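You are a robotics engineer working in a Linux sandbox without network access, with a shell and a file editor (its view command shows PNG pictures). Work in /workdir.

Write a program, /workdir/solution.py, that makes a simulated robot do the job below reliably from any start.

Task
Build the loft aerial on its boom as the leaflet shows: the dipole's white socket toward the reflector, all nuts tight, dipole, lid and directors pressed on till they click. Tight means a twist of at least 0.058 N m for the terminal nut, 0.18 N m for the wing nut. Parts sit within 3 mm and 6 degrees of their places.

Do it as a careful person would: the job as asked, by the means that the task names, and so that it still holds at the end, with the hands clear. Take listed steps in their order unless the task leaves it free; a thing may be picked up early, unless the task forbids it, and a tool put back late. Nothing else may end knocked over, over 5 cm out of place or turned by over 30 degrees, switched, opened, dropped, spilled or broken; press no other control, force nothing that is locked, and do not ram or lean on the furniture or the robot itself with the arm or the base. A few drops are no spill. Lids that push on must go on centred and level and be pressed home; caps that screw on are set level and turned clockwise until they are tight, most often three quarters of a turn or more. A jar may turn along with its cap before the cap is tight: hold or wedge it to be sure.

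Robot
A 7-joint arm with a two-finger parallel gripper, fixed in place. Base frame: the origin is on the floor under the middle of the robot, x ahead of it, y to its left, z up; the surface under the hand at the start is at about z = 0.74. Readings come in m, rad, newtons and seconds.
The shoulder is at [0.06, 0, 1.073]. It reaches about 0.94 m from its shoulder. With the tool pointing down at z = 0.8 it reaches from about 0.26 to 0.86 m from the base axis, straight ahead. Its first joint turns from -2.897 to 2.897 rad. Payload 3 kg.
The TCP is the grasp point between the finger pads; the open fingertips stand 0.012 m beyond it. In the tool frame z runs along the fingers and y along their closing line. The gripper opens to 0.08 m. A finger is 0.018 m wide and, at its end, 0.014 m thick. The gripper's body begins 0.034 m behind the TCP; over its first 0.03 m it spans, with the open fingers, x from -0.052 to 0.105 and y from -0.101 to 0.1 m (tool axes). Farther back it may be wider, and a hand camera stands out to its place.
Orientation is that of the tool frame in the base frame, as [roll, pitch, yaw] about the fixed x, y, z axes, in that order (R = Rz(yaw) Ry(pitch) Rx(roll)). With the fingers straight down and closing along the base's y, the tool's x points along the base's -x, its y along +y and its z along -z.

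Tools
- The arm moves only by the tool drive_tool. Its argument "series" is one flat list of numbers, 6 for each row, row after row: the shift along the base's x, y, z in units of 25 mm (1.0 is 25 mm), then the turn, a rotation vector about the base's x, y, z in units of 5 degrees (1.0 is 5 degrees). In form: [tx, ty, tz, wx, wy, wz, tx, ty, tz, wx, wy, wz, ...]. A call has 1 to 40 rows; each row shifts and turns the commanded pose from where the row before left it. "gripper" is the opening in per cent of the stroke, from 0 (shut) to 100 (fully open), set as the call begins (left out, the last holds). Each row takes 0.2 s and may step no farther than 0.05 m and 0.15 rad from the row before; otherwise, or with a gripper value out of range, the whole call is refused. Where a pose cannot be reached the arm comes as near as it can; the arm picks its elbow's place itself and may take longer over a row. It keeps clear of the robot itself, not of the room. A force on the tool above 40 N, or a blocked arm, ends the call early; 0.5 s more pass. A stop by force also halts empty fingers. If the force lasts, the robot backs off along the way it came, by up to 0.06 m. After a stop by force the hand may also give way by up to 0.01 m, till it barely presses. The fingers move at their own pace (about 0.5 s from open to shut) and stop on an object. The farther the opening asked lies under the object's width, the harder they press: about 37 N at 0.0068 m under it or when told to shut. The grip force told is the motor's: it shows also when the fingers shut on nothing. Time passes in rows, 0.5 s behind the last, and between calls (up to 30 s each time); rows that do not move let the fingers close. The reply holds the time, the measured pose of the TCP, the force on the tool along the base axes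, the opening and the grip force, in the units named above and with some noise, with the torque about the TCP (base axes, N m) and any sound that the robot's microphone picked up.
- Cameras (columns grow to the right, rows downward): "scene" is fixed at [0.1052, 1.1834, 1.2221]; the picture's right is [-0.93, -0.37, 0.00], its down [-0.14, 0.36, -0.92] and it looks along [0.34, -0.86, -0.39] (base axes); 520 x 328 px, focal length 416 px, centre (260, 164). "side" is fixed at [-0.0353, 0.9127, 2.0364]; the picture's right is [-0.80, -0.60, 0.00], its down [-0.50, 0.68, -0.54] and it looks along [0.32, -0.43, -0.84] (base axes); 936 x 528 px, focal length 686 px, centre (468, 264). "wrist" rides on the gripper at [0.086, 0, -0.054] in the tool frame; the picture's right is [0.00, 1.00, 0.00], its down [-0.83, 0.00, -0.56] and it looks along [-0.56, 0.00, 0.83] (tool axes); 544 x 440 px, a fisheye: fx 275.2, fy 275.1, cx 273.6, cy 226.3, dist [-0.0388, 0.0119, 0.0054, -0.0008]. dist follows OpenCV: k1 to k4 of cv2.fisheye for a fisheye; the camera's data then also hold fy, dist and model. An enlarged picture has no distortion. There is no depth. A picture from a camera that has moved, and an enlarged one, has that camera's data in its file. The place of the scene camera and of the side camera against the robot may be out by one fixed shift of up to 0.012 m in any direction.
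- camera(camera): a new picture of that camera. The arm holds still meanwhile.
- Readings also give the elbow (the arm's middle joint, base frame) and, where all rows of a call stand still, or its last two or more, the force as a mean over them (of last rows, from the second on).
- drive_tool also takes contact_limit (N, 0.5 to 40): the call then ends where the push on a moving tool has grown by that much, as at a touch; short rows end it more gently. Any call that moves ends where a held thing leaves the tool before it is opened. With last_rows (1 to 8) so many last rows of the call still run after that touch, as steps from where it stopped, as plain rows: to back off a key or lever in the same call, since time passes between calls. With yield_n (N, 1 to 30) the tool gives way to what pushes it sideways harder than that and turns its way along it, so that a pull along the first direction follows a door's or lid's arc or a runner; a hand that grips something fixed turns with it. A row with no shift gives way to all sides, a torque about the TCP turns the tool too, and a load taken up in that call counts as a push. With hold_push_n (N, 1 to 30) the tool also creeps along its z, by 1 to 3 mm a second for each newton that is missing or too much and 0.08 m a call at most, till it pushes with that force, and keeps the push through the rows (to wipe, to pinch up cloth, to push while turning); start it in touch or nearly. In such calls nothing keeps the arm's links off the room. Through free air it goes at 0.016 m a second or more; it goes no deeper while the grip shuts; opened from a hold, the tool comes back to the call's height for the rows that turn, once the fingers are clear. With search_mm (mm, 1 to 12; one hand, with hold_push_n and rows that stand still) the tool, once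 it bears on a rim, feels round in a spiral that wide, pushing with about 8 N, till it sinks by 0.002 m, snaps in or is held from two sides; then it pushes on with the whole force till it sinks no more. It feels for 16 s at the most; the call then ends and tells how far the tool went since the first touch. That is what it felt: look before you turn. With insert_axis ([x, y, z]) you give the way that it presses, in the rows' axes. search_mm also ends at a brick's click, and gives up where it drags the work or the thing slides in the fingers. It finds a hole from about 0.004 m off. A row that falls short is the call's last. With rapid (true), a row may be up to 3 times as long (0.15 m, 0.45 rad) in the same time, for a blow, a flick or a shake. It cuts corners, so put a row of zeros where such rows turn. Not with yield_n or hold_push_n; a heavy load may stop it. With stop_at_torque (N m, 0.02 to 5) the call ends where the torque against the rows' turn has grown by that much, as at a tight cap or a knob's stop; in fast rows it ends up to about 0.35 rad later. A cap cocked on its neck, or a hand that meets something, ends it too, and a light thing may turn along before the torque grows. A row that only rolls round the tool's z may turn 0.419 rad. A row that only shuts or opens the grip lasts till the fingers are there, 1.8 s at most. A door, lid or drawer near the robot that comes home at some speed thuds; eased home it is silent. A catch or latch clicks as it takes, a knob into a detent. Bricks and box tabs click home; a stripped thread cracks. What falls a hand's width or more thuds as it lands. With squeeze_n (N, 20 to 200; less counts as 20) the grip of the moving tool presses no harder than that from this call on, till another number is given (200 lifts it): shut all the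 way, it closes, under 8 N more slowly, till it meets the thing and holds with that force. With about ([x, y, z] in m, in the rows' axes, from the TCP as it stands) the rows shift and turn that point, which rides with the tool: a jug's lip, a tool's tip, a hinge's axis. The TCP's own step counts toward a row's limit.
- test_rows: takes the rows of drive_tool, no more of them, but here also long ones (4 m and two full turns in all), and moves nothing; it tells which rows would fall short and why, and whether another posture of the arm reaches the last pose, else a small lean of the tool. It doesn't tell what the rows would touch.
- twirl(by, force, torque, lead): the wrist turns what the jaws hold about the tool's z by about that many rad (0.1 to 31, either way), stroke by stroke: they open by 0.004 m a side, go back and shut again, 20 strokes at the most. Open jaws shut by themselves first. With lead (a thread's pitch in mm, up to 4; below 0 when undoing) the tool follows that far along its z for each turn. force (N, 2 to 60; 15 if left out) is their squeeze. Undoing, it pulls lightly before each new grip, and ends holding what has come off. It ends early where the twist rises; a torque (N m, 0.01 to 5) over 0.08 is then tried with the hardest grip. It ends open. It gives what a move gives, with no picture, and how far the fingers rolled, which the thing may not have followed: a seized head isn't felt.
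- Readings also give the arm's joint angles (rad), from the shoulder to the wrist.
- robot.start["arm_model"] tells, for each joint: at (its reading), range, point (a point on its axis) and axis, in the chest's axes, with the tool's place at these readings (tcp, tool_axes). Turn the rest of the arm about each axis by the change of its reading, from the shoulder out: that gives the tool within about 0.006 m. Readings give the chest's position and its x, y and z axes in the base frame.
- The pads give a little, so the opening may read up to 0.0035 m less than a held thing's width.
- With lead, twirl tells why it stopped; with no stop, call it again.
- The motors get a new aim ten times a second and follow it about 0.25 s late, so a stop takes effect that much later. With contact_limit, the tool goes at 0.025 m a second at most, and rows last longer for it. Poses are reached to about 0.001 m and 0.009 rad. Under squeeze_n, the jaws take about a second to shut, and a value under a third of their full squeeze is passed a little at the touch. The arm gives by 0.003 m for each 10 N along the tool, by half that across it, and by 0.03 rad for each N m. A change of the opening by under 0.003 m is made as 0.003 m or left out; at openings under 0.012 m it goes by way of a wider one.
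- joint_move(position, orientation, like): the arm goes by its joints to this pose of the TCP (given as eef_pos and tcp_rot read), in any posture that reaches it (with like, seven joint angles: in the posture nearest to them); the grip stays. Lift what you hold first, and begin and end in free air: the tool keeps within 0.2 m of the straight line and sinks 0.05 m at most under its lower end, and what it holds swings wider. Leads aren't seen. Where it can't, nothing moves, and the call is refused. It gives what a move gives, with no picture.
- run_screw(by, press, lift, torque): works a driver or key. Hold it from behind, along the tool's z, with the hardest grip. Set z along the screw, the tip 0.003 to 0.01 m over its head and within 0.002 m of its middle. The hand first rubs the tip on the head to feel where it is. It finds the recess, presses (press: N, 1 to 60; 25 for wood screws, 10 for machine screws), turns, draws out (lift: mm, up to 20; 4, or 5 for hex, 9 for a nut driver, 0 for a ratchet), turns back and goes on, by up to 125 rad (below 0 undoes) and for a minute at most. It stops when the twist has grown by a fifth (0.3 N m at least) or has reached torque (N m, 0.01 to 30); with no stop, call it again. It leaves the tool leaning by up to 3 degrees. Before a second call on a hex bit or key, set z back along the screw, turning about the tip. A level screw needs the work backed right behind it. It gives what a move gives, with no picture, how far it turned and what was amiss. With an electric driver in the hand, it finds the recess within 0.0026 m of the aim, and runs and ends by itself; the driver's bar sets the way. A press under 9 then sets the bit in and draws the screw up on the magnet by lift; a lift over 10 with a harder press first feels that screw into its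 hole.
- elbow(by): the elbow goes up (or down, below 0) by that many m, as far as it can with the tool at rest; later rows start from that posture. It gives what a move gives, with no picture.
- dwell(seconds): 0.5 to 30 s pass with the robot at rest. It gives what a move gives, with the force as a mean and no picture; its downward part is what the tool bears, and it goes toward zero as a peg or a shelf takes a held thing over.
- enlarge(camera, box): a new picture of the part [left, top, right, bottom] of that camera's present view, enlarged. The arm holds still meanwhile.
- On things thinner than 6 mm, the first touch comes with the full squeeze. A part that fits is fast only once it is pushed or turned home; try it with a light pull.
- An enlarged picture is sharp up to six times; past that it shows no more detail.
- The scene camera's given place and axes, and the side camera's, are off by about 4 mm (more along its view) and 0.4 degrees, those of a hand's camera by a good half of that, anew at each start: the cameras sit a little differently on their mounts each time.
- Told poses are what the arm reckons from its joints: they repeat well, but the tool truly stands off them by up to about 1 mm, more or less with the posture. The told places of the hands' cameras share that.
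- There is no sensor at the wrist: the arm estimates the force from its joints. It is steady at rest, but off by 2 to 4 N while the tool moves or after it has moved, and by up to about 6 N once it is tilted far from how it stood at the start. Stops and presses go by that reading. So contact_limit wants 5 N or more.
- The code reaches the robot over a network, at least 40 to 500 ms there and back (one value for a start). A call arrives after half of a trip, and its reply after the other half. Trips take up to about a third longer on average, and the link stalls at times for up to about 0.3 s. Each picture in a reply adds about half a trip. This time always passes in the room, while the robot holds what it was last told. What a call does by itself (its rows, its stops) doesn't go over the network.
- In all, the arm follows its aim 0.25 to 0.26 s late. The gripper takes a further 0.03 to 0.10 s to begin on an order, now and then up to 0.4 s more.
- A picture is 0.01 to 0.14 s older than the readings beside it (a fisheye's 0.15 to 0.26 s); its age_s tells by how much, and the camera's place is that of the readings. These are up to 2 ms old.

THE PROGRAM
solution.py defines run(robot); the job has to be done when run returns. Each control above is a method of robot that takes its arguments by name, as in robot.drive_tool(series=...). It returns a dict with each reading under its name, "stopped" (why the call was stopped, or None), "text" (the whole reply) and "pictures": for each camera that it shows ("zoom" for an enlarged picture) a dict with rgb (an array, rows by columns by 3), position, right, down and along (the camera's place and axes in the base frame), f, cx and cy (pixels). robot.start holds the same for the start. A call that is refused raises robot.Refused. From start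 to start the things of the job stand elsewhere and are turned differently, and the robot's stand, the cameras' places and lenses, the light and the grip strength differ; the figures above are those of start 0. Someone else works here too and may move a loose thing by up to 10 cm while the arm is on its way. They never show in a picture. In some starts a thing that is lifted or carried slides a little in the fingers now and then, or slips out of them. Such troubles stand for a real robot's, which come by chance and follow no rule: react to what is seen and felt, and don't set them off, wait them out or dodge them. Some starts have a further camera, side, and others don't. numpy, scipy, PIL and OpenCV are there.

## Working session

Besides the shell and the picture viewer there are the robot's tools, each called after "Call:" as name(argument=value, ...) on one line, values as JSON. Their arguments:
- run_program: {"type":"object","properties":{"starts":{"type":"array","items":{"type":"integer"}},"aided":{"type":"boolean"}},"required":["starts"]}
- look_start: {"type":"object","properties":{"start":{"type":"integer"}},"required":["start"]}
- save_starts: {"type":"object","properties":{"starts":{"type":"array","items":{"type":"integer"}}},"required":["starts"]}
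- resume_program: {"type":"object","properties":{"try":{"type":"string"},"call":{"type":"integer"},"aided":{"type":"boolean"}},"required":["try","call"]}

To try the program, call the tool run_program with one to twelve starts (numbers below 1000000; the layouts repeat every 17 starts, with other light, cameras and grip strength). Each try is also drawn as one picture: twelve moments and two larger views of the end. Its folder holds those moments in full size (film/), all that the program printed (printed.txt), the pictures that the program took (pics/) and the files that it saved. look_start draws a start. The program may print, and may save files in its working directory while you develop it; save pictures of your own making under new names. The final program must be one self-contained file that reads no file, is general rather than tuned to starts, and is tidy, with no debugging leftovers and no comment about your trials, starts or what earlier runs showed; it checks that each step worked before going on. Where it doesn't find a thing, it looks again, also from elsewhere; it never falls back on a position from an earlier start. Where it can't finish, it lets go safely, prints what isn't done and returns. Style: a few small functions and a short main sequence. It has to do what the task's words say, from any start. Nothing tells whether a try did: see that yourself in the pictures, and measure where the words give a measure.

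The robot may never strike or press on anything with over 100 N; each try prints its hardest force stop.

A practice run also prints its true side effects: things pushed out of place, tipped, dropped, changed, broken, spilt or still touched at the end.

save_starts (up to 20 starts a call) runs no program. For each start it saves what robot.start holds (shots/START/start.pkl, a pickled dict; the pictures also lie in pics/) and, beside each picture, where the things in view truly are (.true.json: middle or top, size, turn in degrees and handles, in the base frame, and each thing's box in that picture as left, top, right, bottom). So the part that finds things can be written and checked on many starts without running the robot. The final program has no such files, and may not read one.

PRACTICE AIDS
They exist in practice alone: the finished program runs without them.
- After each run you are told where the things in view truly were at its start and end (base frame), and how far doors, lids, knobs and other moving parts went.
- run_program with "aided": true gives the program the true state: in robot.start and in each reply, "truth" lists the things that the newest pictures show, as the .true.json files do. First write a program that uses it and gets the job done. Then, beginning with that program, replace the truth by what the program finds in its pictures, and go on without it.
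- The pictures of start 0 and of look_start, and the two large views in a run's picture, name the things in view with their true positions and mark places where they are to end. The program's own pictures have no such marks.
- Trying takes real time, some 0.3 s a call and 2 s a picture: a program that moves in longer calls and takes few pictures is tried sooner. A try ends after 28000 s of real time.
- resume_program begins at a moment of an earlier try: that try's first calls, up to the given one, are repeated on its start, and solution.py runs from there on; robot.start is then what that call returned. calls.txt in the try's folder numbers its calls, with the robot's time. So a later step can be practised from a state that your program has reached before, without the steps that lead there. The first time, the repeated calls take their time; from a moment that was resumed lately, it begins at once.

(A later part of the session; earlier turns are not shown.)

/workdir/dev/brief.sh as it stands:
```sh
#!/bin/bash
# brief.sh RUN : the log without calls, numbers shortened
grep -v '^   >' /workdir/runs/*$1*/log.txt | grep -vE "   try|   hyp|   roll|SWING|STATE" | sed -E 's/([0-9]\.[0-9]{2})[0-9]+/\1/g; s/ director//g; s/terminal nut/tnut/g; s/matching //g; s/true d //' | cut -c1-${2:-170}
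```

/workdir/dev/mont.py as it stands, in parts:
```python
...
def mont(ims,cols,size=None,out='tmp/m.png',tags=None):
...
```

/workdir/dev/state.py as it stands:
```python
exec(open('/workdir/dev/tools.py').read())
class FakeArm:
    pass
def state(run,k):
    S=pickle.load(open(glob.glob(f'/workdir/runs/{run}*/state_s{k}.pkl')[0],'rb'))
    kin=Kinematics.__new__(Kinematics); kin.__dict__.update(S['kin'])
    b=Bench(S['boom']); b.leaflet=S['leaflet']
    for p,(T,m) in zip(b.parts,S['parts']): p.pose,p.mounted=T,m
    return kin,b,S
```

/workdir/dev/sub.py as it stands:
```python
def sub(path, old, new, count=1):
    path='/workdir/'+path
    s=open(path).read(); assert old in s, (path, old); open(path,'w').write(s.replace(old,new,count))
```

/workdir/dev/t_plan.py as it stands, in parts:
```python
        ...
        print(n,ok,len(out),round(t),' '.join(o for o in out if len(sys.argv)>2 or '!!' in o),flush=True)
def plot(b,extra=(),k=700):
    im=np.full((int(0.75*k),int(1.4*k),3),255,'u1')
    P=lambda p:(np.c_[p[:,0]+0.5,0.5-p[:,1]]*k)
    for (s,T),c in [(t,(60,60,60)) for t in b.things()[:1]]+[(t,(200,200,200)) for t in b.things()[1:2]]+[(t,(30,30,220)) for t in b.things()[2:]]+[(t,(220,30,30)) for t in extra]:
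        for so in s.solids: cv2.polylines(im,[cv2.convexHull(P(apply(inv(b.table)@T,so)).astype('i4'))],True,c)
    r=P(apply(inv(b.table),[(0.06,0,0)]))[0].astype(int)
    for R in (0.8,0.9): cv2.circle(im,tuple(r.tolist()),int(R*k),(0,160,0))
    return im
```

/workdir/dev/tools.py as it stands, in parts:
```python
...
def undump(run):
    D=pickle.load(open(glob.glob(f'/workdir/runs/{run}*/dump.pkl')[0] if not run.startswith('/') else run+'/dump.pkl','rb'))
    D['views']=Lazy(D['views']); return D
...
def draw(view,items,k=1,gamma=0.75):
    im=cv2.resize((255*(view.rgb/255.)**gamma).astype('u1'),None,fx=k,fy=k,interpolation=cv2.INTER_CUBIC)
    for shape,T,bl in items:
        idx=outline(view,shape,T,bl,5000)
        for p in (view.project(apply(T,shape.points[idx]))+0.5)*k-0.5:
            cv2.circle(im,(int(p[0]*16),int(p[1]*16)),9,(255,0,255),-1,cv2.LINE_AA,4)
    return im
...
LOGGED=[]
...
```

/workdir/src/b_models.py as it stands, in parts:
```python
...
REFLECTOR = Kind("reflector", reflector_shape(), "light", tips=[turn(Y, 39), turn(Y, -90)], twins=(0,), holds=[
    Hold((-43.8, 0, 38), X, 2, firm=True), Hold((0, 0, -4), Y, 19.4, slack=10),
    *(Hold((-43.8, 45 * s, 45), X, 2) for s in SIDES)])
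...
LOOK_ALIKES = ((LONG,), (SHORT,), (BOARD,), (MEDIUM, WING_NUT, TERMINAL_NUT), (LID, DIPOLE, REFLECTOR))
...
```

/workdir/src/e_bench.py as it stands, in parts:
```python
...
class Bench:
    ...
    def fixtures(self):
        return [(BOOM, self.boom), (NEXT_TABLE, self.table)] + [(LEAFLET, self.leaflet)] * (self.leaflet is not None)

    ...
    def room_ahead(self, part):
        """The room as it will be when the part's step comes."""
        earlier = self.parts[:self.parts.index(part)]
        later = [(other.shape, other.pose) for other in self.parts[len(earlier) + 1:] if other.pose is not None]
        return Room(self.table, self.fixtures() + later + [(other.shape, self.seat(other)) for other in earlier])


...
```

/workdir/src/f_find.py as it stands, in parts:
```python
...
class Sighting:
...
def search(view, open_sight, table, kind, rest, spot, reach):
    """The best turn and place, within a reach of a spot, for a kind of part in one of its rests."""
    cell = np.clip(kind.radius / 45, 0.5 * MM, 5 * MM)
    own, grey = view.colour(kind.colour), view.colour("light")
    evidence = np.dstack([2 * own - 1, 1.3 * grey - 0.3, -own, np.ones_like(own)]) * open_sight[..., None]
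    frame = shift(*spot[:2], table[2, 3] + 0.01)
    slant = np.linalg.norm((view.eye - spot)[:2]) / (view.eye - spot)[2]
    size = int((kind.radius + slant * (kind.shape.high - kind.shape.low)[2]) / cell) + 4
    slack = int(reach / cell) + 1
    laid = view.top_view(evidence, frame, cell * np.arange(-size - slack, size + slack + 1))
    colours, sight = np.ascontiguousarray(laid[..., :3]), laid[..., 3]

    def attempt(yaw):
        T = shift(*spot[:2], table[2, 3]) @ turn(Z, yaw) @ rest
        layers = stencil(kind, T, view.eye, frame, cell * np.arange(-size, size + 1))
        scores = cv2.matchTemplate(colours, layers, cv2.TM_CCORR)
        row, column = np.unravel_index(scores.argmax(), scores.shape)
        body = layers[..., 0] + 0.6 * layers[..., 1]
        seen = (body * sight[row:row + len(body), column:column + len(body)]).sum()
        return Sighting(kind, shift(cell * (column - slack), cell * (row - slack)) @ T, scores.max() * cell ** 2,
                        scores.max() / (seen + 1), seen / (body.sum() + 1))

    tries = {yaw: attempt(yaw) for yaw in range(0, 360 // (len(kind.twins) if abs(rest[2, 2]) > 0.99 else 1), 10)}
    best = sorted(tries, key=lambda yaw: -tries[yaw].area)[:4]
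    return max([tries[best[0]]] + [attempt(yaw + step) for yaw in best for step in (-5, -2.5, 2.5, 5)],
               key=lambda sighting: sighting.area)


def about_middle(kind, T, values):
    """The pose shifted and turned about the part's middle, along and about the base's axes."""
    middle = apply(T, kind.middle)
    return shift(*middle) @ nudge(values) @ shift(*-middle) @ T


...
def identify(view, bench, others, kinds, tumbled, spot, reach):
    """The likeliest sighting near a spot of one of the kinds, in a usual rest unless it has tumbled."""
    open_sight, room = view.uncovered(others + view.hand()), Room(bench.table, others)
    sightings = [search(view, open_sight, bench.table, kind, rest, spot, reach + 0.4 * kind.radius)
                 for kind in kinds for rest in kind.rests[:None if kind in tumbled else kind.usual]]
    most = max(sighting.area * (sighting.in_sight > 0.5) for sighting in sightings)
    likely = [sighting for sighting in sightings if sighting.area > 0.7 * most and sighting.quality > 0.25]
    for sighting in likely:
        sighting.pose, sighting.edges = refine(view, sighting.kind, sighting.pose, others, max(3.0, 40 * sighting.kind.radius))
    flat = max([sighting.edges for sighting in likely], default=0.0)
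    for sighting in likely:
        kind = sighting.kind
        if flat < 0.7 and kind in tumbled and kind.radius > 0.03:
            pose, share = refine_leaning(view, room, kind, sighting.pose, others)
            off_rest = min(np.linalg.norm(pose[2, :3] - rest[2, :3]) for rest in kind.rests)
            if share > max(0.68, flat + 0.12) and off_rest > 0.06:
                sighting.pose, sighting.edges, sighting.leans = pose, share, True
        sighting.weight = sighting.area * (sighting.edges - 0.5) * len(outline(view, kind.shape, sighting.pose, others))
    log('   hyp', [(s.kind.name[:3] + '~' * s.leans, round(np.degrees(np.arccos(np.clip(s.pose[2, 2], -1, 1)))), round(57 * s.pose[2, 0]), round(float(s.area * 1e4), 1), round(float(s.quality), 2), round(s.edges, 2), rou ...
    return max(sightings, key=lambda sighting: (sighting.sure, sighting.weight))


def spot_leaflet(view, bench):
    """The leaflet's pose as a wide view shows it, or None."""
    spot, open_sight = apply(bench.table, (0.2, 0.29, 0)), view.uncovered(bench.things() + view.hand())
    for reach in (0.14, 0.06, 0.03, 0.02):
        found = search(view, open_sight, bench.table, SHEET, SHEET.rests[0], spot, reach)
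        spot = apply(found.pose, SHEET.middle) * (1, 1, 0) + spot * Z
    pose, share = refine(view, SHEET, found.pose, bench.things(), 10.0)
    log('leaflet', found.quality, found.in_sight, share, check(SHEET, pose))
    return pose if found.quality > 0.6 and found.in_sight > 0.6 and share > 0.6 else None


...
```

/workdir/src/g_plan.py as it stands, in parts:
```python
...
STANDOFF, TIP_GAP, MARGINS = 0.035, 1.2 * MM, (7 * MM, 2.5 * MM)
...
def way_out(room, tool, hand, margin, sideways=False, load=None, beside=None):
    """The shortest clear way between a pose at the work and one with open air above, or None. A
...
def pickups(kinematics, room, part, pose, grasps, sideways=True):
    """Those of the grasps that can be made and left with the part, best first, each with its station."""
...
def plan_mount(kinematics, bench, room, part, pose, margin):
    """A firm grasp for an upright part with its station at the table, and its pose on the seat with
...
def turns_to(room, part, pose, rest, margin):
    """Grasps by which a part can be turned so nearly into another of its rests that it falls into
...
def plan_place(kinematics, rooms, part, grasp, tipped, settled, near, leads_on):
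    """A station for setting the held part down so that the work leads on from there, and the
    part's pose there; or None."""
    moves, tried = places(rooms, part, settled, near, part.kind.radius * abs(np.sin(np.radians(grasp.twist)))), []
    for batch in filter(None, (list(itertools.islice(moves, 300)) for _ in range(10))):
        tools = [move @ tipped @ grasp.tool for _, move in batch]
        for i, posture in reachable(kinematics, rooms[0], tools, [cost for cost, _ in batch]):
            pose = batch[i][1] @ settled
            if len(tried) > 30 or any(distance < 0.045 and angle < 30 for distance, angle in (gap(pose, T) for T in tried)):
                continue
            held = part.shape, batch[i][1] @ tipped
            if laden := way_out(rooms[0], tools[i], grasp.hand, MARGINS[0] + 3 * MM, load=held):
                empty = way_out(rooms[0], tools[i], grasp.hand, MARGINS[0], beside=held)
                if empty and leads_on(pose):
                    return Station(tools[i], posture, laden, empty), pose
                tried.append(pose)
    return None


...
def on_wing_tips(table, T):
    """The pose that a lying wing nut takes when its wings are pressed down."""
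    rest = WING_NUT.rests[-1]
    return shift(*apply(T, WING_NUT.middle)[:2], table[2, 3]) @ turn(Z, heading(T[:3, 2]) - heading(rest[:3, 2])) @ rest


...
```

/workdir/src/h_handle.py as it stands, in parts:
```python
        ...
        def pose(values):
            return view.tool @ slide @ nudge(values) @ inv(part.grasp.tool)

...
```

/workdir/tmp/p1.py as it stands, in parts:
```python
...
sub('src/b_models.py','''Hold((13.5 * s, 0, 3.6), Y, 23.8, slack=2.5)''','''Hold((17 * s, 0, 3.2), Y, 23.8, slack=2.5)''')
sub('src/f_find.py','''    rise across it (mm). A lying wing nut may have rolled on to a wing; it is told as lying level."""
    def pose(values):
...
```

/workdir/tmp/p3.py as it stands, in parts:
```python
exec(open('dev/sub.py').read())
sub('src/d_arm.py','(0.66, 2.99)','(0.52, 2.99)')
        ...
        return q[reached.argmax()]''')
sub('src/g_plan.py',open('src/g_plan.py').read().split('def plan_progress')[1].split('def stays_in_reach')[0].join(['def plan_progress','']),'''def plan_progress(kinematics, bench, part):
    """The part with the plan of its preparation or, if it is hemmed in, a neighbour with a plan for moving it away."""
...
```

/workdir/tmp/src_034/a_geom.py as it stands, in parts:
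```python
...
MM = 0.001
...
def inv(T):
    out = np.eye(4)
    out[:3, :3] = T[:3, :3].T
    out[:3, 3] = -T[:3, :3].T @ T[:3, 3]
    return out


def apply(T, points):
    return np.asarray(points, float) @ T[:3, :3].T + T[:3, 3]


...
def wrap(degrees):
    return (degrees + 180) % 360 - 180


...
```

Call:
run_program(starts=[235,236,237,238,239,240], aided=true)

```text
start 235: the program ran to its end; ended at 1482 s after 702 calls; force stops 0; side effects: none; picture: runs/036_start235/film.png
truly, at the start (base frame, m): matching board middle [0.236, 0.313, 0.747], turned 111.0 degrees; reflector screen middle [0.097, 0.819, 0.785], turned 140.0 degrees; long director middle [0.541, 0.189, 0.75], turned -170.0 degrees; long director middle [0.737, 0.386, 0.75], turned -82.0 degrees; medium director middle [0.477, 0.088, 0.75], turned 55.0 degrees; medium director middle [0.517, 0.356, 0.75], turned 40.0 degrees; short director middle [0.381, 0.29, 0.75], turned -145.0 degrees; short director middle [0.632, 0.238, 0.75], turned -130.0 degrees; short director middle [0.631, 0.435, 0.75], turned -50.0 degrees; folded dipole middle [0.389, 0.605, 0.758], turned 52.0 degrees; terminal nut middle [0.312, 0.359, 0.747], turned -59.0 degrees; terminal nut middle [0.368, 0.227, 0.747], turned -41.0 degrees; junction lid middle [0.188, 0.438, 0.755], turned -132.0 degrees; wing nut middle [0.296, 0.47, 0.747], turned 89.0 degrees
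truly, at the end (base frame, m): matching board middle [0.237, 0.569, 0.843], turned 135.0 degrees; reflector screen middle [0.171, 0.635, 0.825], turned -45.0 degrees; long director middle [0.47, 0.206, 0.75], turned 179.0 degrees; long director middle [0.737, 0.386, 0.75], turned -82.0 degrees; medium director middle [0.477, 0.088, 0.75], turned 55.0 degrees; medium director middle [0.647, 0.134, 0.754], turned -101.0 degrees; short director middle [0.704, 0.25, 0.75], turned -145.0 degrees; short director middle [0.632, 0.238, 0.75], turned -130.0 degrees; short director middle [0.631, 0.435, 0.75], turned -50.0 degrees; folded dipole middle [0.232, 0.574, 0.826], turned -45.0 degrees; terminal nut middle [0.606, 0.066, 0.747], turned -59.0 degrees; terminal nut middle [0.368, 0.227, 0.747], turned -41.0 degrees; junction lid middle [0.237, 0.569, 0.847], turned 134.0 degrees; wing nut middle [0.18, 0.626, 0.832], turned 95.0 degrees; aerial leaflet middle [0.543, 0.725, 0.873], turned -41.0 degrees
Starting again: INJECTED drop of reflector.
Starting again: INJECTED drop of dipole.
Starting again: the dipole did not come up with the hand.
Starting again: INJECTED drop of matching board.
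Starting again: INJECTED drop of lid.
The aerial is built.

start 236: the program ran to its end; ended at 915 s after 432 calls; force stops 0; side effects: none; picture: runs/036_start236/film.png
truly, at the start (base frame, m): matching board middle [0.66, 0.248, 0.747], turned -177.0 degrees; reflector screen middle [0.496, 0.706, 0.785], turned -79.0 degrees; long director middle [0.541, -0.131, 0.754], turned -5.0 degrees; long director middle [0.879, -0.109, 0.75], turned -159.0 degrees; medium director middle [0.408, -0.118, 0.75], turned 11.0 degrees; medium director middle [0.749, -0.192, 0.75], turned -147.0 degrees; short director middle [0.481, -0.087, 0.75], turned 175.0 degrees; short director middle [0.734, -0.024, 0.754], turned -1.0 degrees; short director middle [0.645, 0.06, 0.75], turned 127.0 degrees; folded dipole middle [0.667, 0.491, 0.758], turned 147.0 degrees; terminal nut middle [0.492, 0.035, 0.747], turned 96.0 degrees; terminal nut middle [0.598, -0.109, 0.747], turned 160.0 degrees; junction lid middle [0.527, 0.178, 0.755], turned 22.0 degrees; wing nut middle [0.437, 0.398, 0.747], turned -22.0 degrees
truly, at the end (base frame, m): matching board middle [0.571, 0.384, 0.843], turned -90.0 degrees; reflector screen middle [0.57, 0.479, 0.825], turned -90.0 degrees; long director middle [0.541, -0.131, 0.754], turned -5.0 degrees; long director middle [0.879, -0.109, 0.75], turned -159.0 degrees; medium director middle [0.408, -0.118, 0.75], turned 11.0 degrees; medium director middle [0.749, -0.192, 0.75], turned -147.0 degrees; short director middle [0.481, -0.087, 0.75], turned 175.0 degrees; short director middle [0.734, -0.024, 0.754], turned -1.0 degrees; short director middle [0.673, -0.172, 0.75], turned -152.0 degrees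; folded dipole middle [0.57, 0.392, 0.826], turned -90.0 degrees; terminal nut middle [0.492, 0.035, 0.747], turned 96.0 degrees; terminal nut middle [0.598, -0.109, 0.747], turned 160.0 degrees; junction lid middle [0.57, 0.385, 0.847], turned -90.0 degrees; wing nut middle [0.57, 0.465, 0.832], turned 34.0 degrees; aerial leaflet middle [0.897, 0.306, 0.873], turned -84.0 degrees
Starting again: INJECTED drop of dipole.
Starting again: INJECTED drop of lid.
Starting again: INJECTED drop of reflector.
Starting again: INJECTED drop of matching board.
Starting again: the lid is not where it was.
The aerial is built.

start 237: the program ran to its end; ended at 1817 s after 955 calls; force stops 0; side effects: none; picture: runs/036_start237/film.png
truly, at the start (base frame, m): matching board middle [0.469, 0.365, 0.747], turned 56.0 degrees; reflector screen middle [0.451, 0.73, 0.785], turned 94.0 degrees; long director middle [0.396, -0.098, 0.754], turned -10.0 degrees; long director middle [0.65, -0.082, 0.75], turned -80.0 degrees; medium director middle [0.466, -0.183, 0.75], turned -175.0 degrees; medium director middle [0.489, 0.046, 0.75], turned -174.0 degrees; short director middle [0.354, 0.295, 0.75], turned 109.0 degrees; short director middle [0.57, 0.12, 0.75], turned -7.0 degrees; short director middle [0.285, -0.133, 0.75], turned -96.0 degrees; folded dipole middle [0.469, 0.591, 0.758], turned -85.0 degrees; terminal nut middle [0.276, 0.036, 0.747], turned -79.0 degrees; terminal nut middle [0.369, 0.16, 0.747], turned 170.0 degrees; junction lid middle [0.476, 0.277, 0.755], turned -74.0 degrees; wing nut middle [0.252, 0.385, 0.747], turned 32.0 degrees
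truly, at the end (base frame, m): matching board middle [0.421, 0.385, 0.843], turned 90.0 degrees; reflector screen middle [0.42, 0.479, 0.825], turned -90.0 degrees; long director middle [0.396, -0.098, 0.754], turned -10.0 degrees; long director middle [0.65, -0.082, 0.75], turned -80.0 degrees; medium director middle [0.466, -0.183, 0.75], turned -175.0 degrees; medium director middle [0.489, 0.046, 0.75], turned -174.0 degrees; short director middle [0.607, -0.253, 0.75], turned 104.0 degrees; short director middle [0.504, -0.091, 0.75], turned -7.0 degrees; short director middle [0.325, -0.251, 0.75], turned 65.0 degrees; folded dipole middle [0.42, 0.392, 0.826], turned -90.0 degrees; terminal nut middle [0.543, -0.171, 0.747], turned -19.0 degrees; terminal nut middle [0.627, -0.168, 0.747], turned -130.0 degrees; junction lid middle [0.42, 0.385, 0.847], turned 90.0 degrees; wing nut middle [0.42, 0.465, 0.832], turned -140.0 degrees; aerial leaflet middle [0.734, 0.29, 0.873], turned -93.0 degrees
Starting again: INJECTED drop of matching board.
Starting again: INJECTED drop of lid.
Starting again: INJECTED drop of reflector.
Starting again: the grip on the reflector missed.
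Starting again: the grip on the reflector missed.
Starting again: the grip on the reflector missed.
Starting again: INJECTED drop of dipole.
The aerial is built.

start 238: the program ran to its end; ended at 1441 s after 816 calls; force stops 0; side effects: none; picture: runs/036_start238/film.png
truly, at the start (base frame, m): matching board middle [0.544, 0.032, 0.747], turned -45.0 degrees; reflector screen middle [0.462, 0.713, 0.785], turned -107.0 degrees; long director middle [0.391, -0.052, 0.75], turned -16.0 degrees; long director middle [0.733, 0.018, 0.75], turned -90.0 degrees; medium director middle [0.249, -0.042, 0.75], turned 173.0 degrees; medium director middle [0.459, -0.124, 0.754], turned 1.0 degrees; short director middle [0.302, -0.142, 0.754], turned -3.0 degrees; short director middle [0.607, -0.085, 0.754], turned -7.0 degrees; short director middle [0.317, 0.117, 0.75], turned 36.0 degrees; folded dipole middle [0.399, 0.481, 0.758], turned -28.0 degrees; terminal nut middle [0.5, 0.134, 0.747], turned 5.0 degrees; terminal nut middle [0.459, 0.262, 0.747], turned 123.0 degrees; junction lid middle [0.312, 0.272, 0.755], turned -29.0 degrees; wing nut middle [0.534, 0.407, 0.747], turned -113.0 degrees; aerial leaflet middle [0.687, 0.34, 0.873], turned -95.0 degrees
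truly, at the end (base frame, m): matching board middle [0.544, 0.032, 0.747], turned -45.0 degrees; reflector screen middle [0.42, 0.478, 0.825], turned -90.0 degrees; long director middle [0.366, 0.65, 0.754], turned -157.0 degrees; long director middle [0.733, 0.018, 0.75], turned -90.0 degrees; medium director middle [0.267, 0.669, 0.75], turned -7.0 degrees; medium director middle [0.459, -0.124, 0.754], turned 1.0 degrees; short director middle [0.302, -0.142, 0.754], turned -3.0 degrees; short director middle [0.607, -0.085, 0.754], turned -7.0 degrees; short director middle [0.265, 0.313, 0.75], turned -164.0 degrees; folded dipole middle [0.545, -0.25, 0.759], turned 104.0 degrees; terminal nut middle [0.644, -0.15, 0.747], turned 5.0 degrees; terminal nut middle [0.523, -0.146, 0.747], turned 50.0 degrees; junction lid middle [0.364, -0.21, 0.755], turned 162.0 degrees; wing nut middle [0.325, 0.629, 0.746], turned -94.0 degrees; capacitor carton middle [0.34, 0.912, 0.755], turned -87.0 degrees; fuse carton middle [0.265, 0.915, 0.751], turned -87.0 degrees
Starting again: INJECTED drop of dipole.
Starting again: INJECTED drop of lid.
Starting again: INJECTED drop of reflector.
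Stopped: the wing nut could not be mounted. Not mounted: wing nut, dipole, matching board, terminal nut, terminal nut, lid, red director, red director, yellow director, yellow director, blue director, blue director, blue director.

start 239: the program ran to its end; ended at 1611 s after 818 calls; force stops 0; side effects: none; picture: runs/036_start239/film.png
truly, at the start (base frame, m): matching board middle [0.354, 0.511, 0.747], turned -43.0 degrees; reflector screen middle [0.107, 0.833, 0.785], turned 136.0 degrees; long director middle [0.54, 0.386, 0.75], turned 156.0 degrees; long director middle [0.695, 0.308, 0.754], turned 51.0 degrees; medium director middle [0.559, 0.245, 0.75], turned -46.0 degrees; medium director middle [0.702, 0.45, 0.75], turned -142.0 degrees; short director middle [0.468, 0.114, 0.754], turned 60.0 degrees; short director middle [0.63, 0.173, 0.75], turned 62.0 degrees; short director middle [0.295, 0.388, 0.75], turned -90.0 degrees; folded dipole middle [0.166, 0.715, 0.758], turned 126.0 degrees; terminal nut middle [0.378, 0.212, 0.747], turned -96.0 degrees; terminal nut middle [0.289, 0.267, 0.747], turned 10.0 degrees; junction lid middle [0.289, 0.61, 0.755], turned -176.0 degrees; wing nut middle [0.101, 0.451, 0.747], turned 52.0 degrees
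truly, at the end (base frame, m): matching board middle [0.236, 0.569, 0.843], turned -45.0 degrees; reflector screen middle [0.171, 0.636, 0.825], turned -45.0 degrees; long director middle [0.577, 0.406, 0.75], turned 119.0 degrees; long director middle [0.695, 0.308, 0.754], turned 51.0 degrees; medium director middle [0.281, 0.363, 0.754], turned 154.0 degrees; medium director middle [0.702, 0.45, 0.75], turned -142.0 degrees; short director middle [-0.014, 0.696, 0.754], turned 48.0 degrees; short director middle [0.039, 0.746, 0.75], turned -136.0 degrees; short director middle [0.704, 0.223, 0.754], turned -129.0 degrees; folded dipole middle [0.232, 0.574, 0.826], turned -44.0 degrees; terminal nut middle [0.378, 0.212, 0.747], turned -96.0 degrees; terminal nut middle [0.289, 0.267, 0.747], turned 10.0 degrees; junction lid middle [0.237, 0.569, 0.847], turned 135.0 degrees; wing nut middle [0.18, 0.626, 0.832], turned -111.0 degrees; aerial leaflet middle [0.523, 0.722, 0.873], turned -45.0 degrees
Starting again: INJECTED drop of dipole.
Starting again: INJECTED drop of matching board.
Starting again: INJECTED drop of lid.
Starting again: the reflector did not come up with the hand.
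Starting again: INJECTED drop of reflector.
Starting again: a move fell short (out of reach).
Starting again: the hand cannot get at the dipole.
The aerial is built.

start 240: the program ran to its end; ended at 1504 s after 672 calls; force stops 0; side effects: none; picture: runs/036_start240/film.png
truly, at the start (base frame, m): matching board middle [0.417, 0.592, 0.747], turned -107.0 degrees; reflector screen middle [-0.066, 0.815, 0.785], turned 142.0 degrees; long director middle [0.293, 0.369, 0.75], turned -114.0 degrees; long director middle [0.632, 0.354, 0.75], turned 51.0 degrees; medium director middle [0.477, 0.302, 0.75], turned -40.0 degrees; medium director middle [0.633, 0.241, 0.754], turned 48.0 degrees; short director middle [0.534, 0.179, 0.75], turned -124.0 degrees; short director middle [0.645, 0.288, 0.754], turned 45.0 degrees; short director middle [0.781, 0.497, 0.75], turned 86.0 degrees; folded dipole middle [0.149, 0.757, 0.758], turned 138.0 degrees; terminal nut middle [0.455, 0.45, 0.747], turned 93.0 degrees; junction lid middle [0.284, 0.696, 0.755], turned 132.0 degrees; wing nut middle [0.153, 0.41, 0.747], turned 161.0 degrees
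truly, at the end (base frame, m): matching board middle [0.238, 0.569, 0.843], turned -45.0 degrees; reflector screen middle [0.171, 0.635, 0.825], turned -45.0 degrees; long director middle [0.293, 0.369, 0.75], turned -114.0 degrees; long director middle [0.632, 0.354, 0.75], turned 51.0 degrees; medium director middle [0.634, 0.15, 0.75], turned 59.0 degrees; medium director middle [0.633, 0.241, 0.754], turned 48.0 degrees; short director middle [0.534, 0.179, 0.75], turned -124.0 degrees; short director middle [0.645, 0.288, 0.754], turned 45.0 degrees; short director middle [0.504, 0.079, 0.75], turned -135.0 degrees; folded dipole middle [0.232, 0.574, 0.826], turned -45.0 degrees; terminal nut middle [0.536, 0.476, 0.747], turned -133.0 degrees; terminal nut middle [0.459, 0.516, 0.747], turned 105.0 degrees; junction lid middle [0.237, 0.569, 0.847], turned 135.0 degrees; wing nut middle [0.18, 0.626, 0.832], turned 94.0 degrees; aerial leaflet middle [0.54, 0.72, 0.873], turned -34.0 degrees
Starting again: INJECTED drop of lid.
Starting again: INJECTED drop of reflector.
Starting again: the reflector touched down early.
Starting again: INJECTED drop of dipole.
Starting again: INJECTED drop of matching board.
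The aerial is built.
```

```bash
cd /workdir && dev/brief.sh 036_start238 160 | grep -E "wing|STEP" | grep -v "^survey" | head -20; dev/brief.sh 036_start238 160 | awk '/STEP 1/{f=1} f' | head -8; echo; dev/brief.sh 036_start237 160 | awk '/INJECTED drop of refl/{f=1} /STEP 1/{f=0} f' | grep -vE "^survey" | head -60
```

```text
found wing nut 0.48 0.99 1.0 [[0.4, 0.9, 0.2] tilt 90 yaw -113.0 vs -113.9]
==== STEP 0 reflector t 70.5
locate 15 wing nut as wing nut True q 0.90 sight 0.99 edges 0.92 moved 0.55 up 0.0  [[0.7, 0.6, 0.2] tilt 90 yaw -113.0 vs -112.9]
PREP wing nut hold 1 twist 0.0 margin 0.00 lean -18.0 -18.0 to [-0.16, -0.08] tilt [90.0, 90.0]
locate 17 wing nut as wing nut True q 0.88 sight 0.99 edges 0.88 moved 3.01 up 0.0  [[0.2, -0.3, 0.2] tilt 90 yaw -113.0 vs -112.5]
==== STEP 1 wing nut t 711.2
locate 57 wing nut as wing nut True q 0.91 sight 0.99 edges 0.97 moved 2.10 up -0.51  [[-1.9, 2.4, 0.4] tilt 121 yaw -112.0 vs -112.7]
PREP wing nut hold 1 twist 0.0 margin 0.00 lean 0.0 0.0 to [-0.16, -0.08] tilt [121.0, 121.0]
locate 59 wing nut as wing nut True q 0.90 sight 0.99 edges 0.97 moved 1.43 up -0.51  [[0.7, -0.0, 0.4] tilt 121 yaw -93.0 vs -92.9]
PREP wing nut hold 1 twist 0.0 margin 0.00 lean 0.0 0.0 to [-0.16, -0.08] tilt [121.0, 121.0]
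locate 61 wing nut as wing nut True q 0.90 sight 0.99 edges 0.95 moved 1.07 up -0.51  [[0.5, 0.9, 0.4] tilt 121 yaw -93.0 vs -92.5]
PREP wing nut hold 1 twist 0.0 margin 0.00 lean 0.0 0.0 to [-0.16, -0.08] tilt [121.0, 121.0]
locate 63 wing nut as wing nut True q 0.90 sight 0.99 edges 0.96 moved 3.02 up -0.51  [[-2.2, 1.5, 0.4] tilt 121 yaw -92.0 vs -92.4]
PREP wing nut hold 1 twist 0.0 margin 0.00 lean 0.0 0.0 to [-0.16, -0.08] tilt [121.0, 121.0]
locate 65 wing nut as wing nut True q 0.91 sight 0.99 edges 0.97 moved 1.38 up -0.51  [[0.5, -0.3, 0.4] tilt 121 yaw -93.0 vs -92.7]
PREP wing nut hold 1 twist 0.0 margin 0.00 lean 0.0 0.0 to [-0.16, -0.08] tilt [121.0, 121.0]
locate 67 wing nut as wing nut True q 0.90 sight 0.99 edges 0.98 moved 2.18 up -0.51  [[-1.4, 1.2, 0.4] tilt 121 yaw -92.0 vs -92.0]
PREP wing nut hold 1 twist 0.0 margin 0.00 lean 0.0 0.0 to [-0.16, -0.08] tilt [121.0, 121.0]
locate 69 wing nut as wing nut True q 0.91 sight 0.99 edges 0.97 moved 1.10 up -0.51  [[0.3, 0.4, 0.4] tilt 121 yaw -92.0 vs -92.2]
PREP wing nut hold 1 twist 0.0 margin 0.00 lean 0.0 0.0 to [-0.16, -0.08] tilt [121.0, 121.0]
==== STEP 1 wing nut t 711.2
locate 54 tnut as tnut True q 0.91 sight 0.99 edges 0.85 moved 2.44 up 0.0  [[1.1, 2.1, 0.4] tilt 90 yaw 5.0 vs 5.1]
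PREP tnut hold 7 twist 0.0 margin 0.00 lean 0.0 0.0 to [0.60, 0.22] tilt [90.0, 90.0]
standoff 55 0.87 [-0.87, -0.18, 0.0] 0.02 [[0.2, 1.9, 0.4] tilt 90 yaw 5.0 vs 5.1]
gripped 17.7 18.0 [-0.22, -0.19, 0.05]
down [-0.22, 0.45, 0.15]
locate 56 tnut as tnut True q 0.92 sight 0.99 edges 0.86 moved 1.77 up 0.0  [[0.2, 1.2, 0.4] tilt 90 yaw 5.0 vs 4.7]
locate 57 wing nut as wing nut True q 0.91 sight 0.99 edges 0.97 moved 2.10 up -0.51  [[-1.9, 2.4, 0.4] tilt 121 yaw -112.0 vs -112.7]

TROUBLE INJECTED drop of reflector
found reflector 0.65 0.96 0.73 [[-6.3, 3.3, -6.9] tilt 32 yaw 155.0 vs 154.9]
locate 59 reflector as lid False q 0.70 sight 0.88 edges 0.0 moved 38.02 up 1.0  [[340.6, -181.7, 0.5] tilt 180 yaw -171.0 vs 162.5]
found reflector 0.82 0.95 0.73 [[-2.6, 3.7, 0.5] tilt 32 yaw 155.0 vs 154.9]
locate 63 reflector as reflector True q 0.80 sight 0.95 edges 0.75 moved 0.32 up 0.88 LEANS [[-2.8, 3.8, 0.6] tilt 32 yaw 155.0 vs 154.8]
PREP reflector hold 1 twist 0.0 margin 0.00 lean 0.0 0.0 to [0.07, 0.11] tilt [27.0, 27.0]
standoff 64 0.69 [2.95, -1.40, 0.0] 1.24 [[-0.0, 2.1, 0.6] tilt 32 yaw 155.0 vs 153.6]
gripped 19.5 19.4 [-0.29, -0.05, -0.37]
down [-0.28, 0.38, -0.37]
locate 65 reflector as reflector True q 0.55 sight 0.60 edges 0.79 moved 73.09 up 0.0  [[20.3, 0.9, 0.3] tilt 90 yaw 114.0 vs -2.3]
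PREP reflector hold 1 twist 0 margin 0.00 lean 30.0 -56.0 to [0.19, -0.12] tilt [90.0, 0.0]
standoff 66 0.67 [-0.56, -0.03, 0.0] 0.09 [[19.7, 0.8, 0.3] tilt 90 yaw 114.0 vs -2.2]
gripped 0.0 19.4 [-0.18, -0.17, -0.13]
TROUBLE the grip on the reflector missed
found reflector 0.78 0.99 0.80 [[0.2, 1.8, 0.3] tilt 90 yaw 114.0 vs 177.8]
locate 68 reflector as reflector True q 0.53 sight 0.59 edges 0.79 moved 20.14 up 0.0  [[20.3, 0.8, 0.3] tilt 90 yaw 114.0 vs -2.2]
PREP reflector hold 1 twist 0 margin 0.00 lean 30.0 -56.0 to [0.19, -0.12] tilt [90.0, 0.0]
standoff 69 0.65 [-0.80, 0.79, 0.0] 0.01 [[19.5, 1.5, 0.3] tilt 90 yaw 114.0 vs -2.2]
gripped 0.0 19.4 [0.08, 0.00, 0.36]
TROUBLE the grip on the reflector missed
found reflector 0.79 0.99 0.79 [[0.1, 1.5, 0.3] tilt 90 yaw 114.0 vs 177.8]
locate 71 reflector as reflector True q 0.53 sight 0.59 edges 0.79 moved 20.30 up 0.0  [[20.4, 0.4, 0.3] tilt 90 yaw 114.0 vs -2.2]
PREP reflector hold 1 twist 0.0 margin 0.00 lean 0.0 0.0 to [0.05, -0.11] tilt [90.0, 90.0]
standoff 72 0.74 [0.22, 0.57, 0.0] 0.00 [[20.6, 0.9, 0.3] tilt 90 yaw 114.0 vs -2.2]
gripped 0.0 19.4 [0.29, 0.20, -0.73]
TROUBLE the grip on the reflector missed
found reflector 0.77 0.98 0.80 [[0.5, 1.7, 0.3] tilt 90 yaw 114.0 vs 177.8]
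locate 74 reflector as reflector True q 0.73 sight 0.98 edges 0.73 moved 0.25 up 0.0  [[0.4, 1.5, 0.3] tilt 90 yaw 114.0 vs 177.7]
PREP reflector hold 1 twist 0.0 margin 0.00 lean 0.0 0.0 to [0.17, -0.11] tilt [90.0, 90.0]
standoff 75 0.84 [-0.19, 0.03, 0.0] 0.00 [[0.2, 1.5, 0.3] tilt 90 yaw 114.0 vs 177.7]
gripped 19.5 19.4 [-0.64, -0.25, -0.03]
down [-0.30, 0.81, -0.13]
locate 76 reflector as reflector True q 0.74 sight 0.99 edges 0.80 moved 1.73 up 0.0  [[-0.5, 0.6, 0.3] tilt 90 yaw -22.0 vs -22.2]
PREP reflector hold 1 twist 0 margin 0.00 lean -52.0 34.0 to [-0.21, -0.07] tilt [90.0, 0.0]
standoff 77 0.79 [-1.01, 0.96, 0.0] 0.03 [[-1.5, 1.6, 0.3] tilt 90 yaw -22.0 vs -22.2]
gripped 19.5 19.4 [0.03, -0.27, 0.16]
down [0.43, -0.35, 1.82]
locate 78 reflector as reflector True q 0.80 sight 0.99 edges 0.88 moved 0.94 up 1.0  [[-0.1, 0.9, 0.4] tilt 0 yaw -102.0 vs -102.1]
MOUNT reflector hold 0 margin 0.00 q7 0.93
standoff 79 0.91 [1.27, -0.50, 0.0] 0.03 [[1.2, 0.4, 0.4] tilt 0 yaw -102.0 vs -102.2]
gripped 1.9 2.0 [-0.43, -0.20, 0.16]
in hand 80 reflector 0.9 [-0.04, -0.34, -1.23] [0.44, 0.08, -0.22] [[1.8, -0.2, 1.7] tilt 1 yaw -90.0 vs -89.7] 
seat 0.95 [-0.72, -0.41, -0.30]
   where [-0.25, 0.15, 15.66]
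   where [0.11, -0.04, 1.25]
seated 81 reflector 0.97 [0.10, -0.13, 1.43] [-0.18, 0.45, 0.24] [[0.4, -0.0, 0.4] tilt 0 yaw -90.0 vs -90.0]
```

```bash
cd /workdir && cat > tmp/a.py <<'E'
exec(open('/workdir/dev/t_plan.py').read().split("if __name__")[0]); exec(open('/workdir/dev/state.py').read().split('\n',1)[1])
D=undump('036_start237'); V=D['views']
kin,b,S=state('036_start238',1)
D2=undump('036_start238')
mont([draw(V[68],[]),draw(V[74],[]),draw(V[63],[]),cv2.resize(plot(b),None,fx=0.6,fy=0.6,interpolation=cv2.INTER_AREA)],4,420)
E
python3 tmp/a.py; grep -B1 "^locate 68" runs/036_start237/log.txt | head -1;  grep -B1 "^locate 59" runs/036_start237/log.txt | head -1
```

```text
   hyp [('ref', 90, 57, 71.1, 0.53, 0.8, 127.5)]
   hyp [('ref', 0, 0, 56.5, 0.78, 0.44, -24.6), ('ref', 39, -36, 67.2, 0.38, 0.33, -87.9), ('ref', 90, 57, 63.7, 0.47, 0.49, -2.8)]Traceback (most recent call last):
  File "/workdir/tmp/a.py", line 5, in <module>
    mont([draw(V[68],[]),draw(V[74],[]),draw(V[63],[]),cv2.resize(plot(b),None,fx=0.6,fy=0.6,interpolation=cv2.INTER_AREA)],4,420)
                                                                  ^^^^
NameError: name 'plot' is not defined. Did you mean: 'plate'?
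```

View /workdir/tmp/m.png

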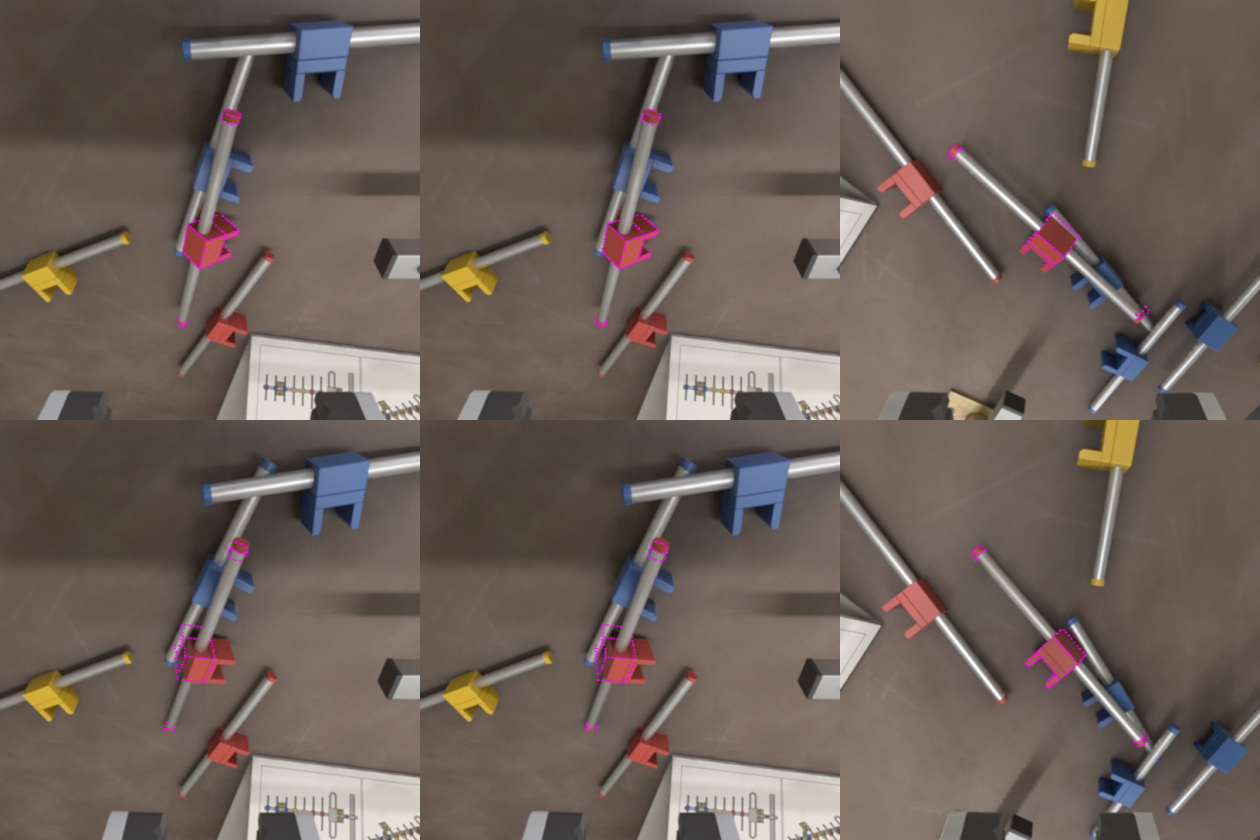

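```bash
cd /workdir && python3 - <<'E'
s=open('dev/t_plan.py').read(); i=s.index('def plot('); open('dev/state.py','a').write(s[i:])
E
cat > tmp/a.py <<'E'
exec(open('/workdir/dev/state.py').read())
D=undump('036_start237'); V=D['views']
kin,b,S=state('036_start238',1)
mont([draw(V[68],[]),draw(V[74],[]),draw(V[63],[]),cv2.resize(plot(b),None,fx=0.6,fy=0.6,interpolation=cv2.INTER_AREA)],4,420)
E
python3 tmp/a.py && echo ok
```

```text
ok
```

View /workdir/tmp/m.png

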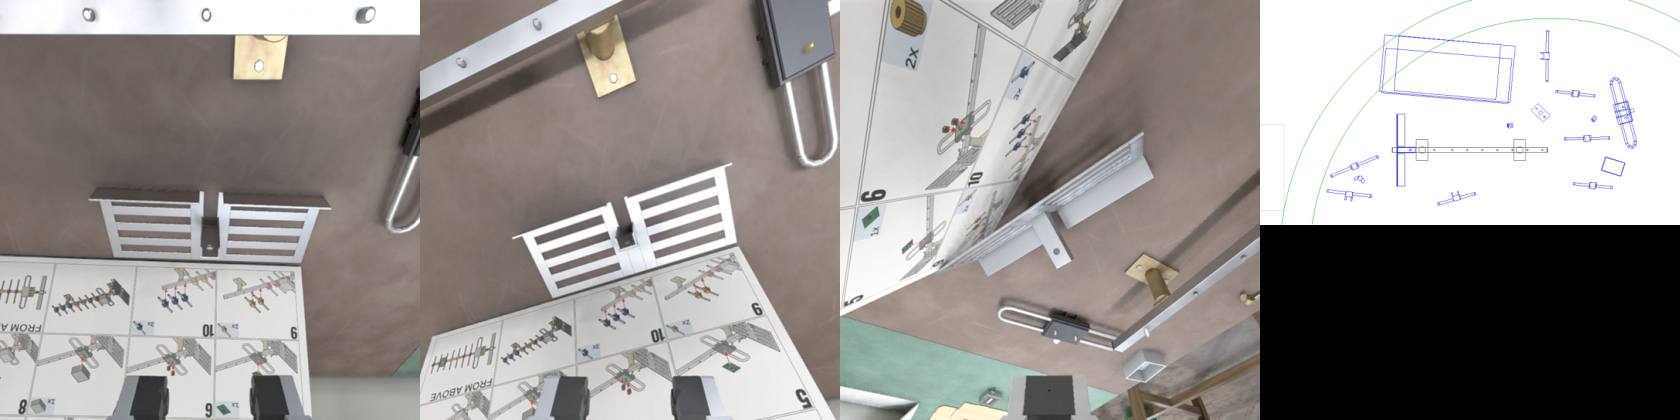

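```bash
cd /workdir && cat > tmp/a.py <<'E'
exec(open('/workdir/dev/state.py').read())
kin,b,S=state('036_start238',1); p=b.parts[1]
print(np.degrees(np.arccos(p.pose[2,2])))
p.pose=about_middle(p.kind,on_wing_tips(b.table,p.pose),np.r_[0,0,0,0,0,np.radians(20)])
room,ahead=b.room(p),b.room_ahead(p)
print(apply(inv(b.table),p.middle))
for margin in MARGINS:
    turns=turns_to(room,p,p.pose,p.kind.rests[0],margin)
    print('turns',len(turns),[(round(np.degrees(np.arcsin(-(p.pose@g.tool)[2,0]))),round(np.degrees(np.arcsin(-(turns[g][0]@g.tool)[2,0])))) for g in turns])
    for g,src in itertools.islice(pickups(kin,room,p,p.pose,list(turns)),4):
        calls=[]
        def leads(T):
            r=plan_mount(kin,b,ahead,p,T,0.009); calls.append((apply(inv(b.table),T[:3,3])[:2].round(2),bool(r))); return r
        t=time.time(); r=plan_place(kin,[room,ahead],p,g,*turns[g],src.laden[-1][:3,3],leads)
        print(margin,round(np.degrees(np.arcsin(-src.tool[2,0]))),bool(r),len(calls),calls[:6],round(time.time()-t,1))
E
python3 tmp/a.py
```

```text
121.0
[-0.168  -0.0972  0.006 ]
turns 2 [(34, -51), (-52, 33)]
0.007 34 False 0 [] 1.0
turns 2 [(34, -51), (-52, 33)]
0.0025 34 False 1 [(array([0.62, 0.23]), False)] 1.0
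```

```bash
cd /workdir && cat > tmp/ed.py <<'E'
exec(open('dev/sub.py').read())
sub('src/g_plan.py',"    for batch in filter(None, (list(itertools.islice(moves, 300)) for _ in range(10))):\n","    while len(tried) < 30 and (batch := list(itertools.islice(moves, 300))):\n")
sub('src/g_plan.py',"if len(tried) > 30 or any(","if any(")
sub('src/g_plan.py',"grasp.hand, MARGINS[0] + 3 * MM, load=held)","grasp.hand, grasp.margin + 3 * MM, load=held)")
sub('src/g_plan.py',"empty = way_out(rooms[0], tools[i], grasp.hand, MARGINS[0], beside=held)","empty = way_out(rooms[0], tools[i], grasp.hand, grasp.margin, beside=held)")
s=open('src/f_find.py').read()
a=s.index("    tries = {yaw: attempt(yaw)"); b=s.index("def about_middle(")
s=s[:a]+'''    def polished(yaws):
        return max((attempt(yaw + step) for yaw in yaws[:3] for step in (0, -5, -2.5, 2.5, 5)), key=lambda found: found.area)

    span = 360 // (len(kind.twins) if abs(rest[2, 2]) > 0.99 else 1)
    ranked = sorted(range(0, span, 10), key=lambda yaw: -attempt(yaw).area)
    reversed_ = [yaw for yaw in ranked if span == 360 and abs(wrap(yaw - ranked[0])) > 90]
    return [polished(yaws) for yaws in ([yaw for yaw in ranked if yaw not in reversed_], reversed_) if yaws]


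'''+s[b:]
open('src/f_find.py','w').write(s.replace('reversed_','opposite'))
sub('src/f_find.py','''"""The best turn and place, within a reach of a spot, for a kind of part in one of its rests."""''','''"""The best sighting, within a reach of a spot, of a kind of part in one of its rests, and the best
    one with it facing the other way."""''')
sub('src/f_find.py','''    sightings = [search(view, open_sight, bench.table, kind, rest, spot, reach + 0.4 * kind.radius)
                 for kind in kinds for rest in kind.rests[:None if kind in tumbled else kind.usual]]''','''    sightings = [sighting for kind in kinds for rest in kind.rests[:None if kind in tumbled else kind.usual]
                 for sighting in search(view, open_sight, bench.table, kind, rest, spot, reach + 0.4 * kind.radius)]''')
sub('src/f_find.py',"SHEET.rests[0], spot, reach)","SHEET.rests[0], spot, reach)[0]")
E
python3 tmp/ed.py; python3 tmp/a.py; cat > tmp/b.py <<'E'
exec(open('/workdir/dev/state.py').read())
D=undump('036_start237'); V=D['views']
kin,b,S=state('036_start237',0); p=b.parts[0]
for i in (65,68,71,74,59,63):
    v=V[i]; h,w=v.rgb.shape[:2]; ray=v.camera[:3,:3]@np.r_[((w/2,h/2)-v.centre)/v.f,1]; spot=v.eye+ray*(0.77-v.eye[2])/ray[2]
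    t=time.time(); f=identify(v,b,b.fixtures(),LOOK_ALIKES[-1],[REFLECTOR],spot,0.02); print(i,round(time.time()-t,1),f.kind.name,f.sure,round(float(f.in_sight),2),LOGGED[-1][1])
E
python3 tmp/b.py
```

```text
121.0
[-0.168  -0.0972  0.006 ]
turns 2 [(34, -51), (-52, 33)]
0.007 34 True 4 [(array([ 0.3 , -0.08]), False), (array([ 0.34, -0.12]), False), (array([ 0.28, -0.05]), False), (array([ 0.04, -0.16]), True)] 2.2
turns 2 [(34, -51), (-52, 33)]
0.0025 34 True 1 [(array([-0.16,  0.09]), True)] 0.5
65 1.1 reflector True 0.96 [('ref', 90, 57, 47.5, 0.29, 0.86, 113.2), ('ref', 90, 57, 47.1, 0.28, 0.68, 57.4)]
68 1.1 reflector True 0.64 [('ref', 90, 57, 71.8, 0.53, 0.69, 85.3), ('ref', 90, 57, 66.2, 0.48, 0.8, 118.9)]
71 1.2 reflector True 0.64 [('ref', 90, 57, 74.2, 0.56, 0.69, 87.2), ('ref', 90, 57, 69.8, 0.51, 0.8, 127.9)]
74 1.0 reflector True 0.98 [('ref', 90, 57, 117.9, 0.72, 0.74, 221.9), ('ref', 90, 57, 111.5, 0.68, 0.69, 165.9)]
59 2.1 lid False 0.83 [('ref', 0, 0, 56.6, 0.8, 0.4, -42.6), ('ref', 90, 57, 75.3, 0.56, 0.45, -19.7), ('ref', 90, 57, 63.4, 0.47, 0.49, -3.2)]
63 1.7 reflector True 0.99 [('ref', 0, 0, 52.7, 0.72, 0.21, -116.9), ('ref~', 25, 24, 44.9, 0.6, 0.75, 33.3)]
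```

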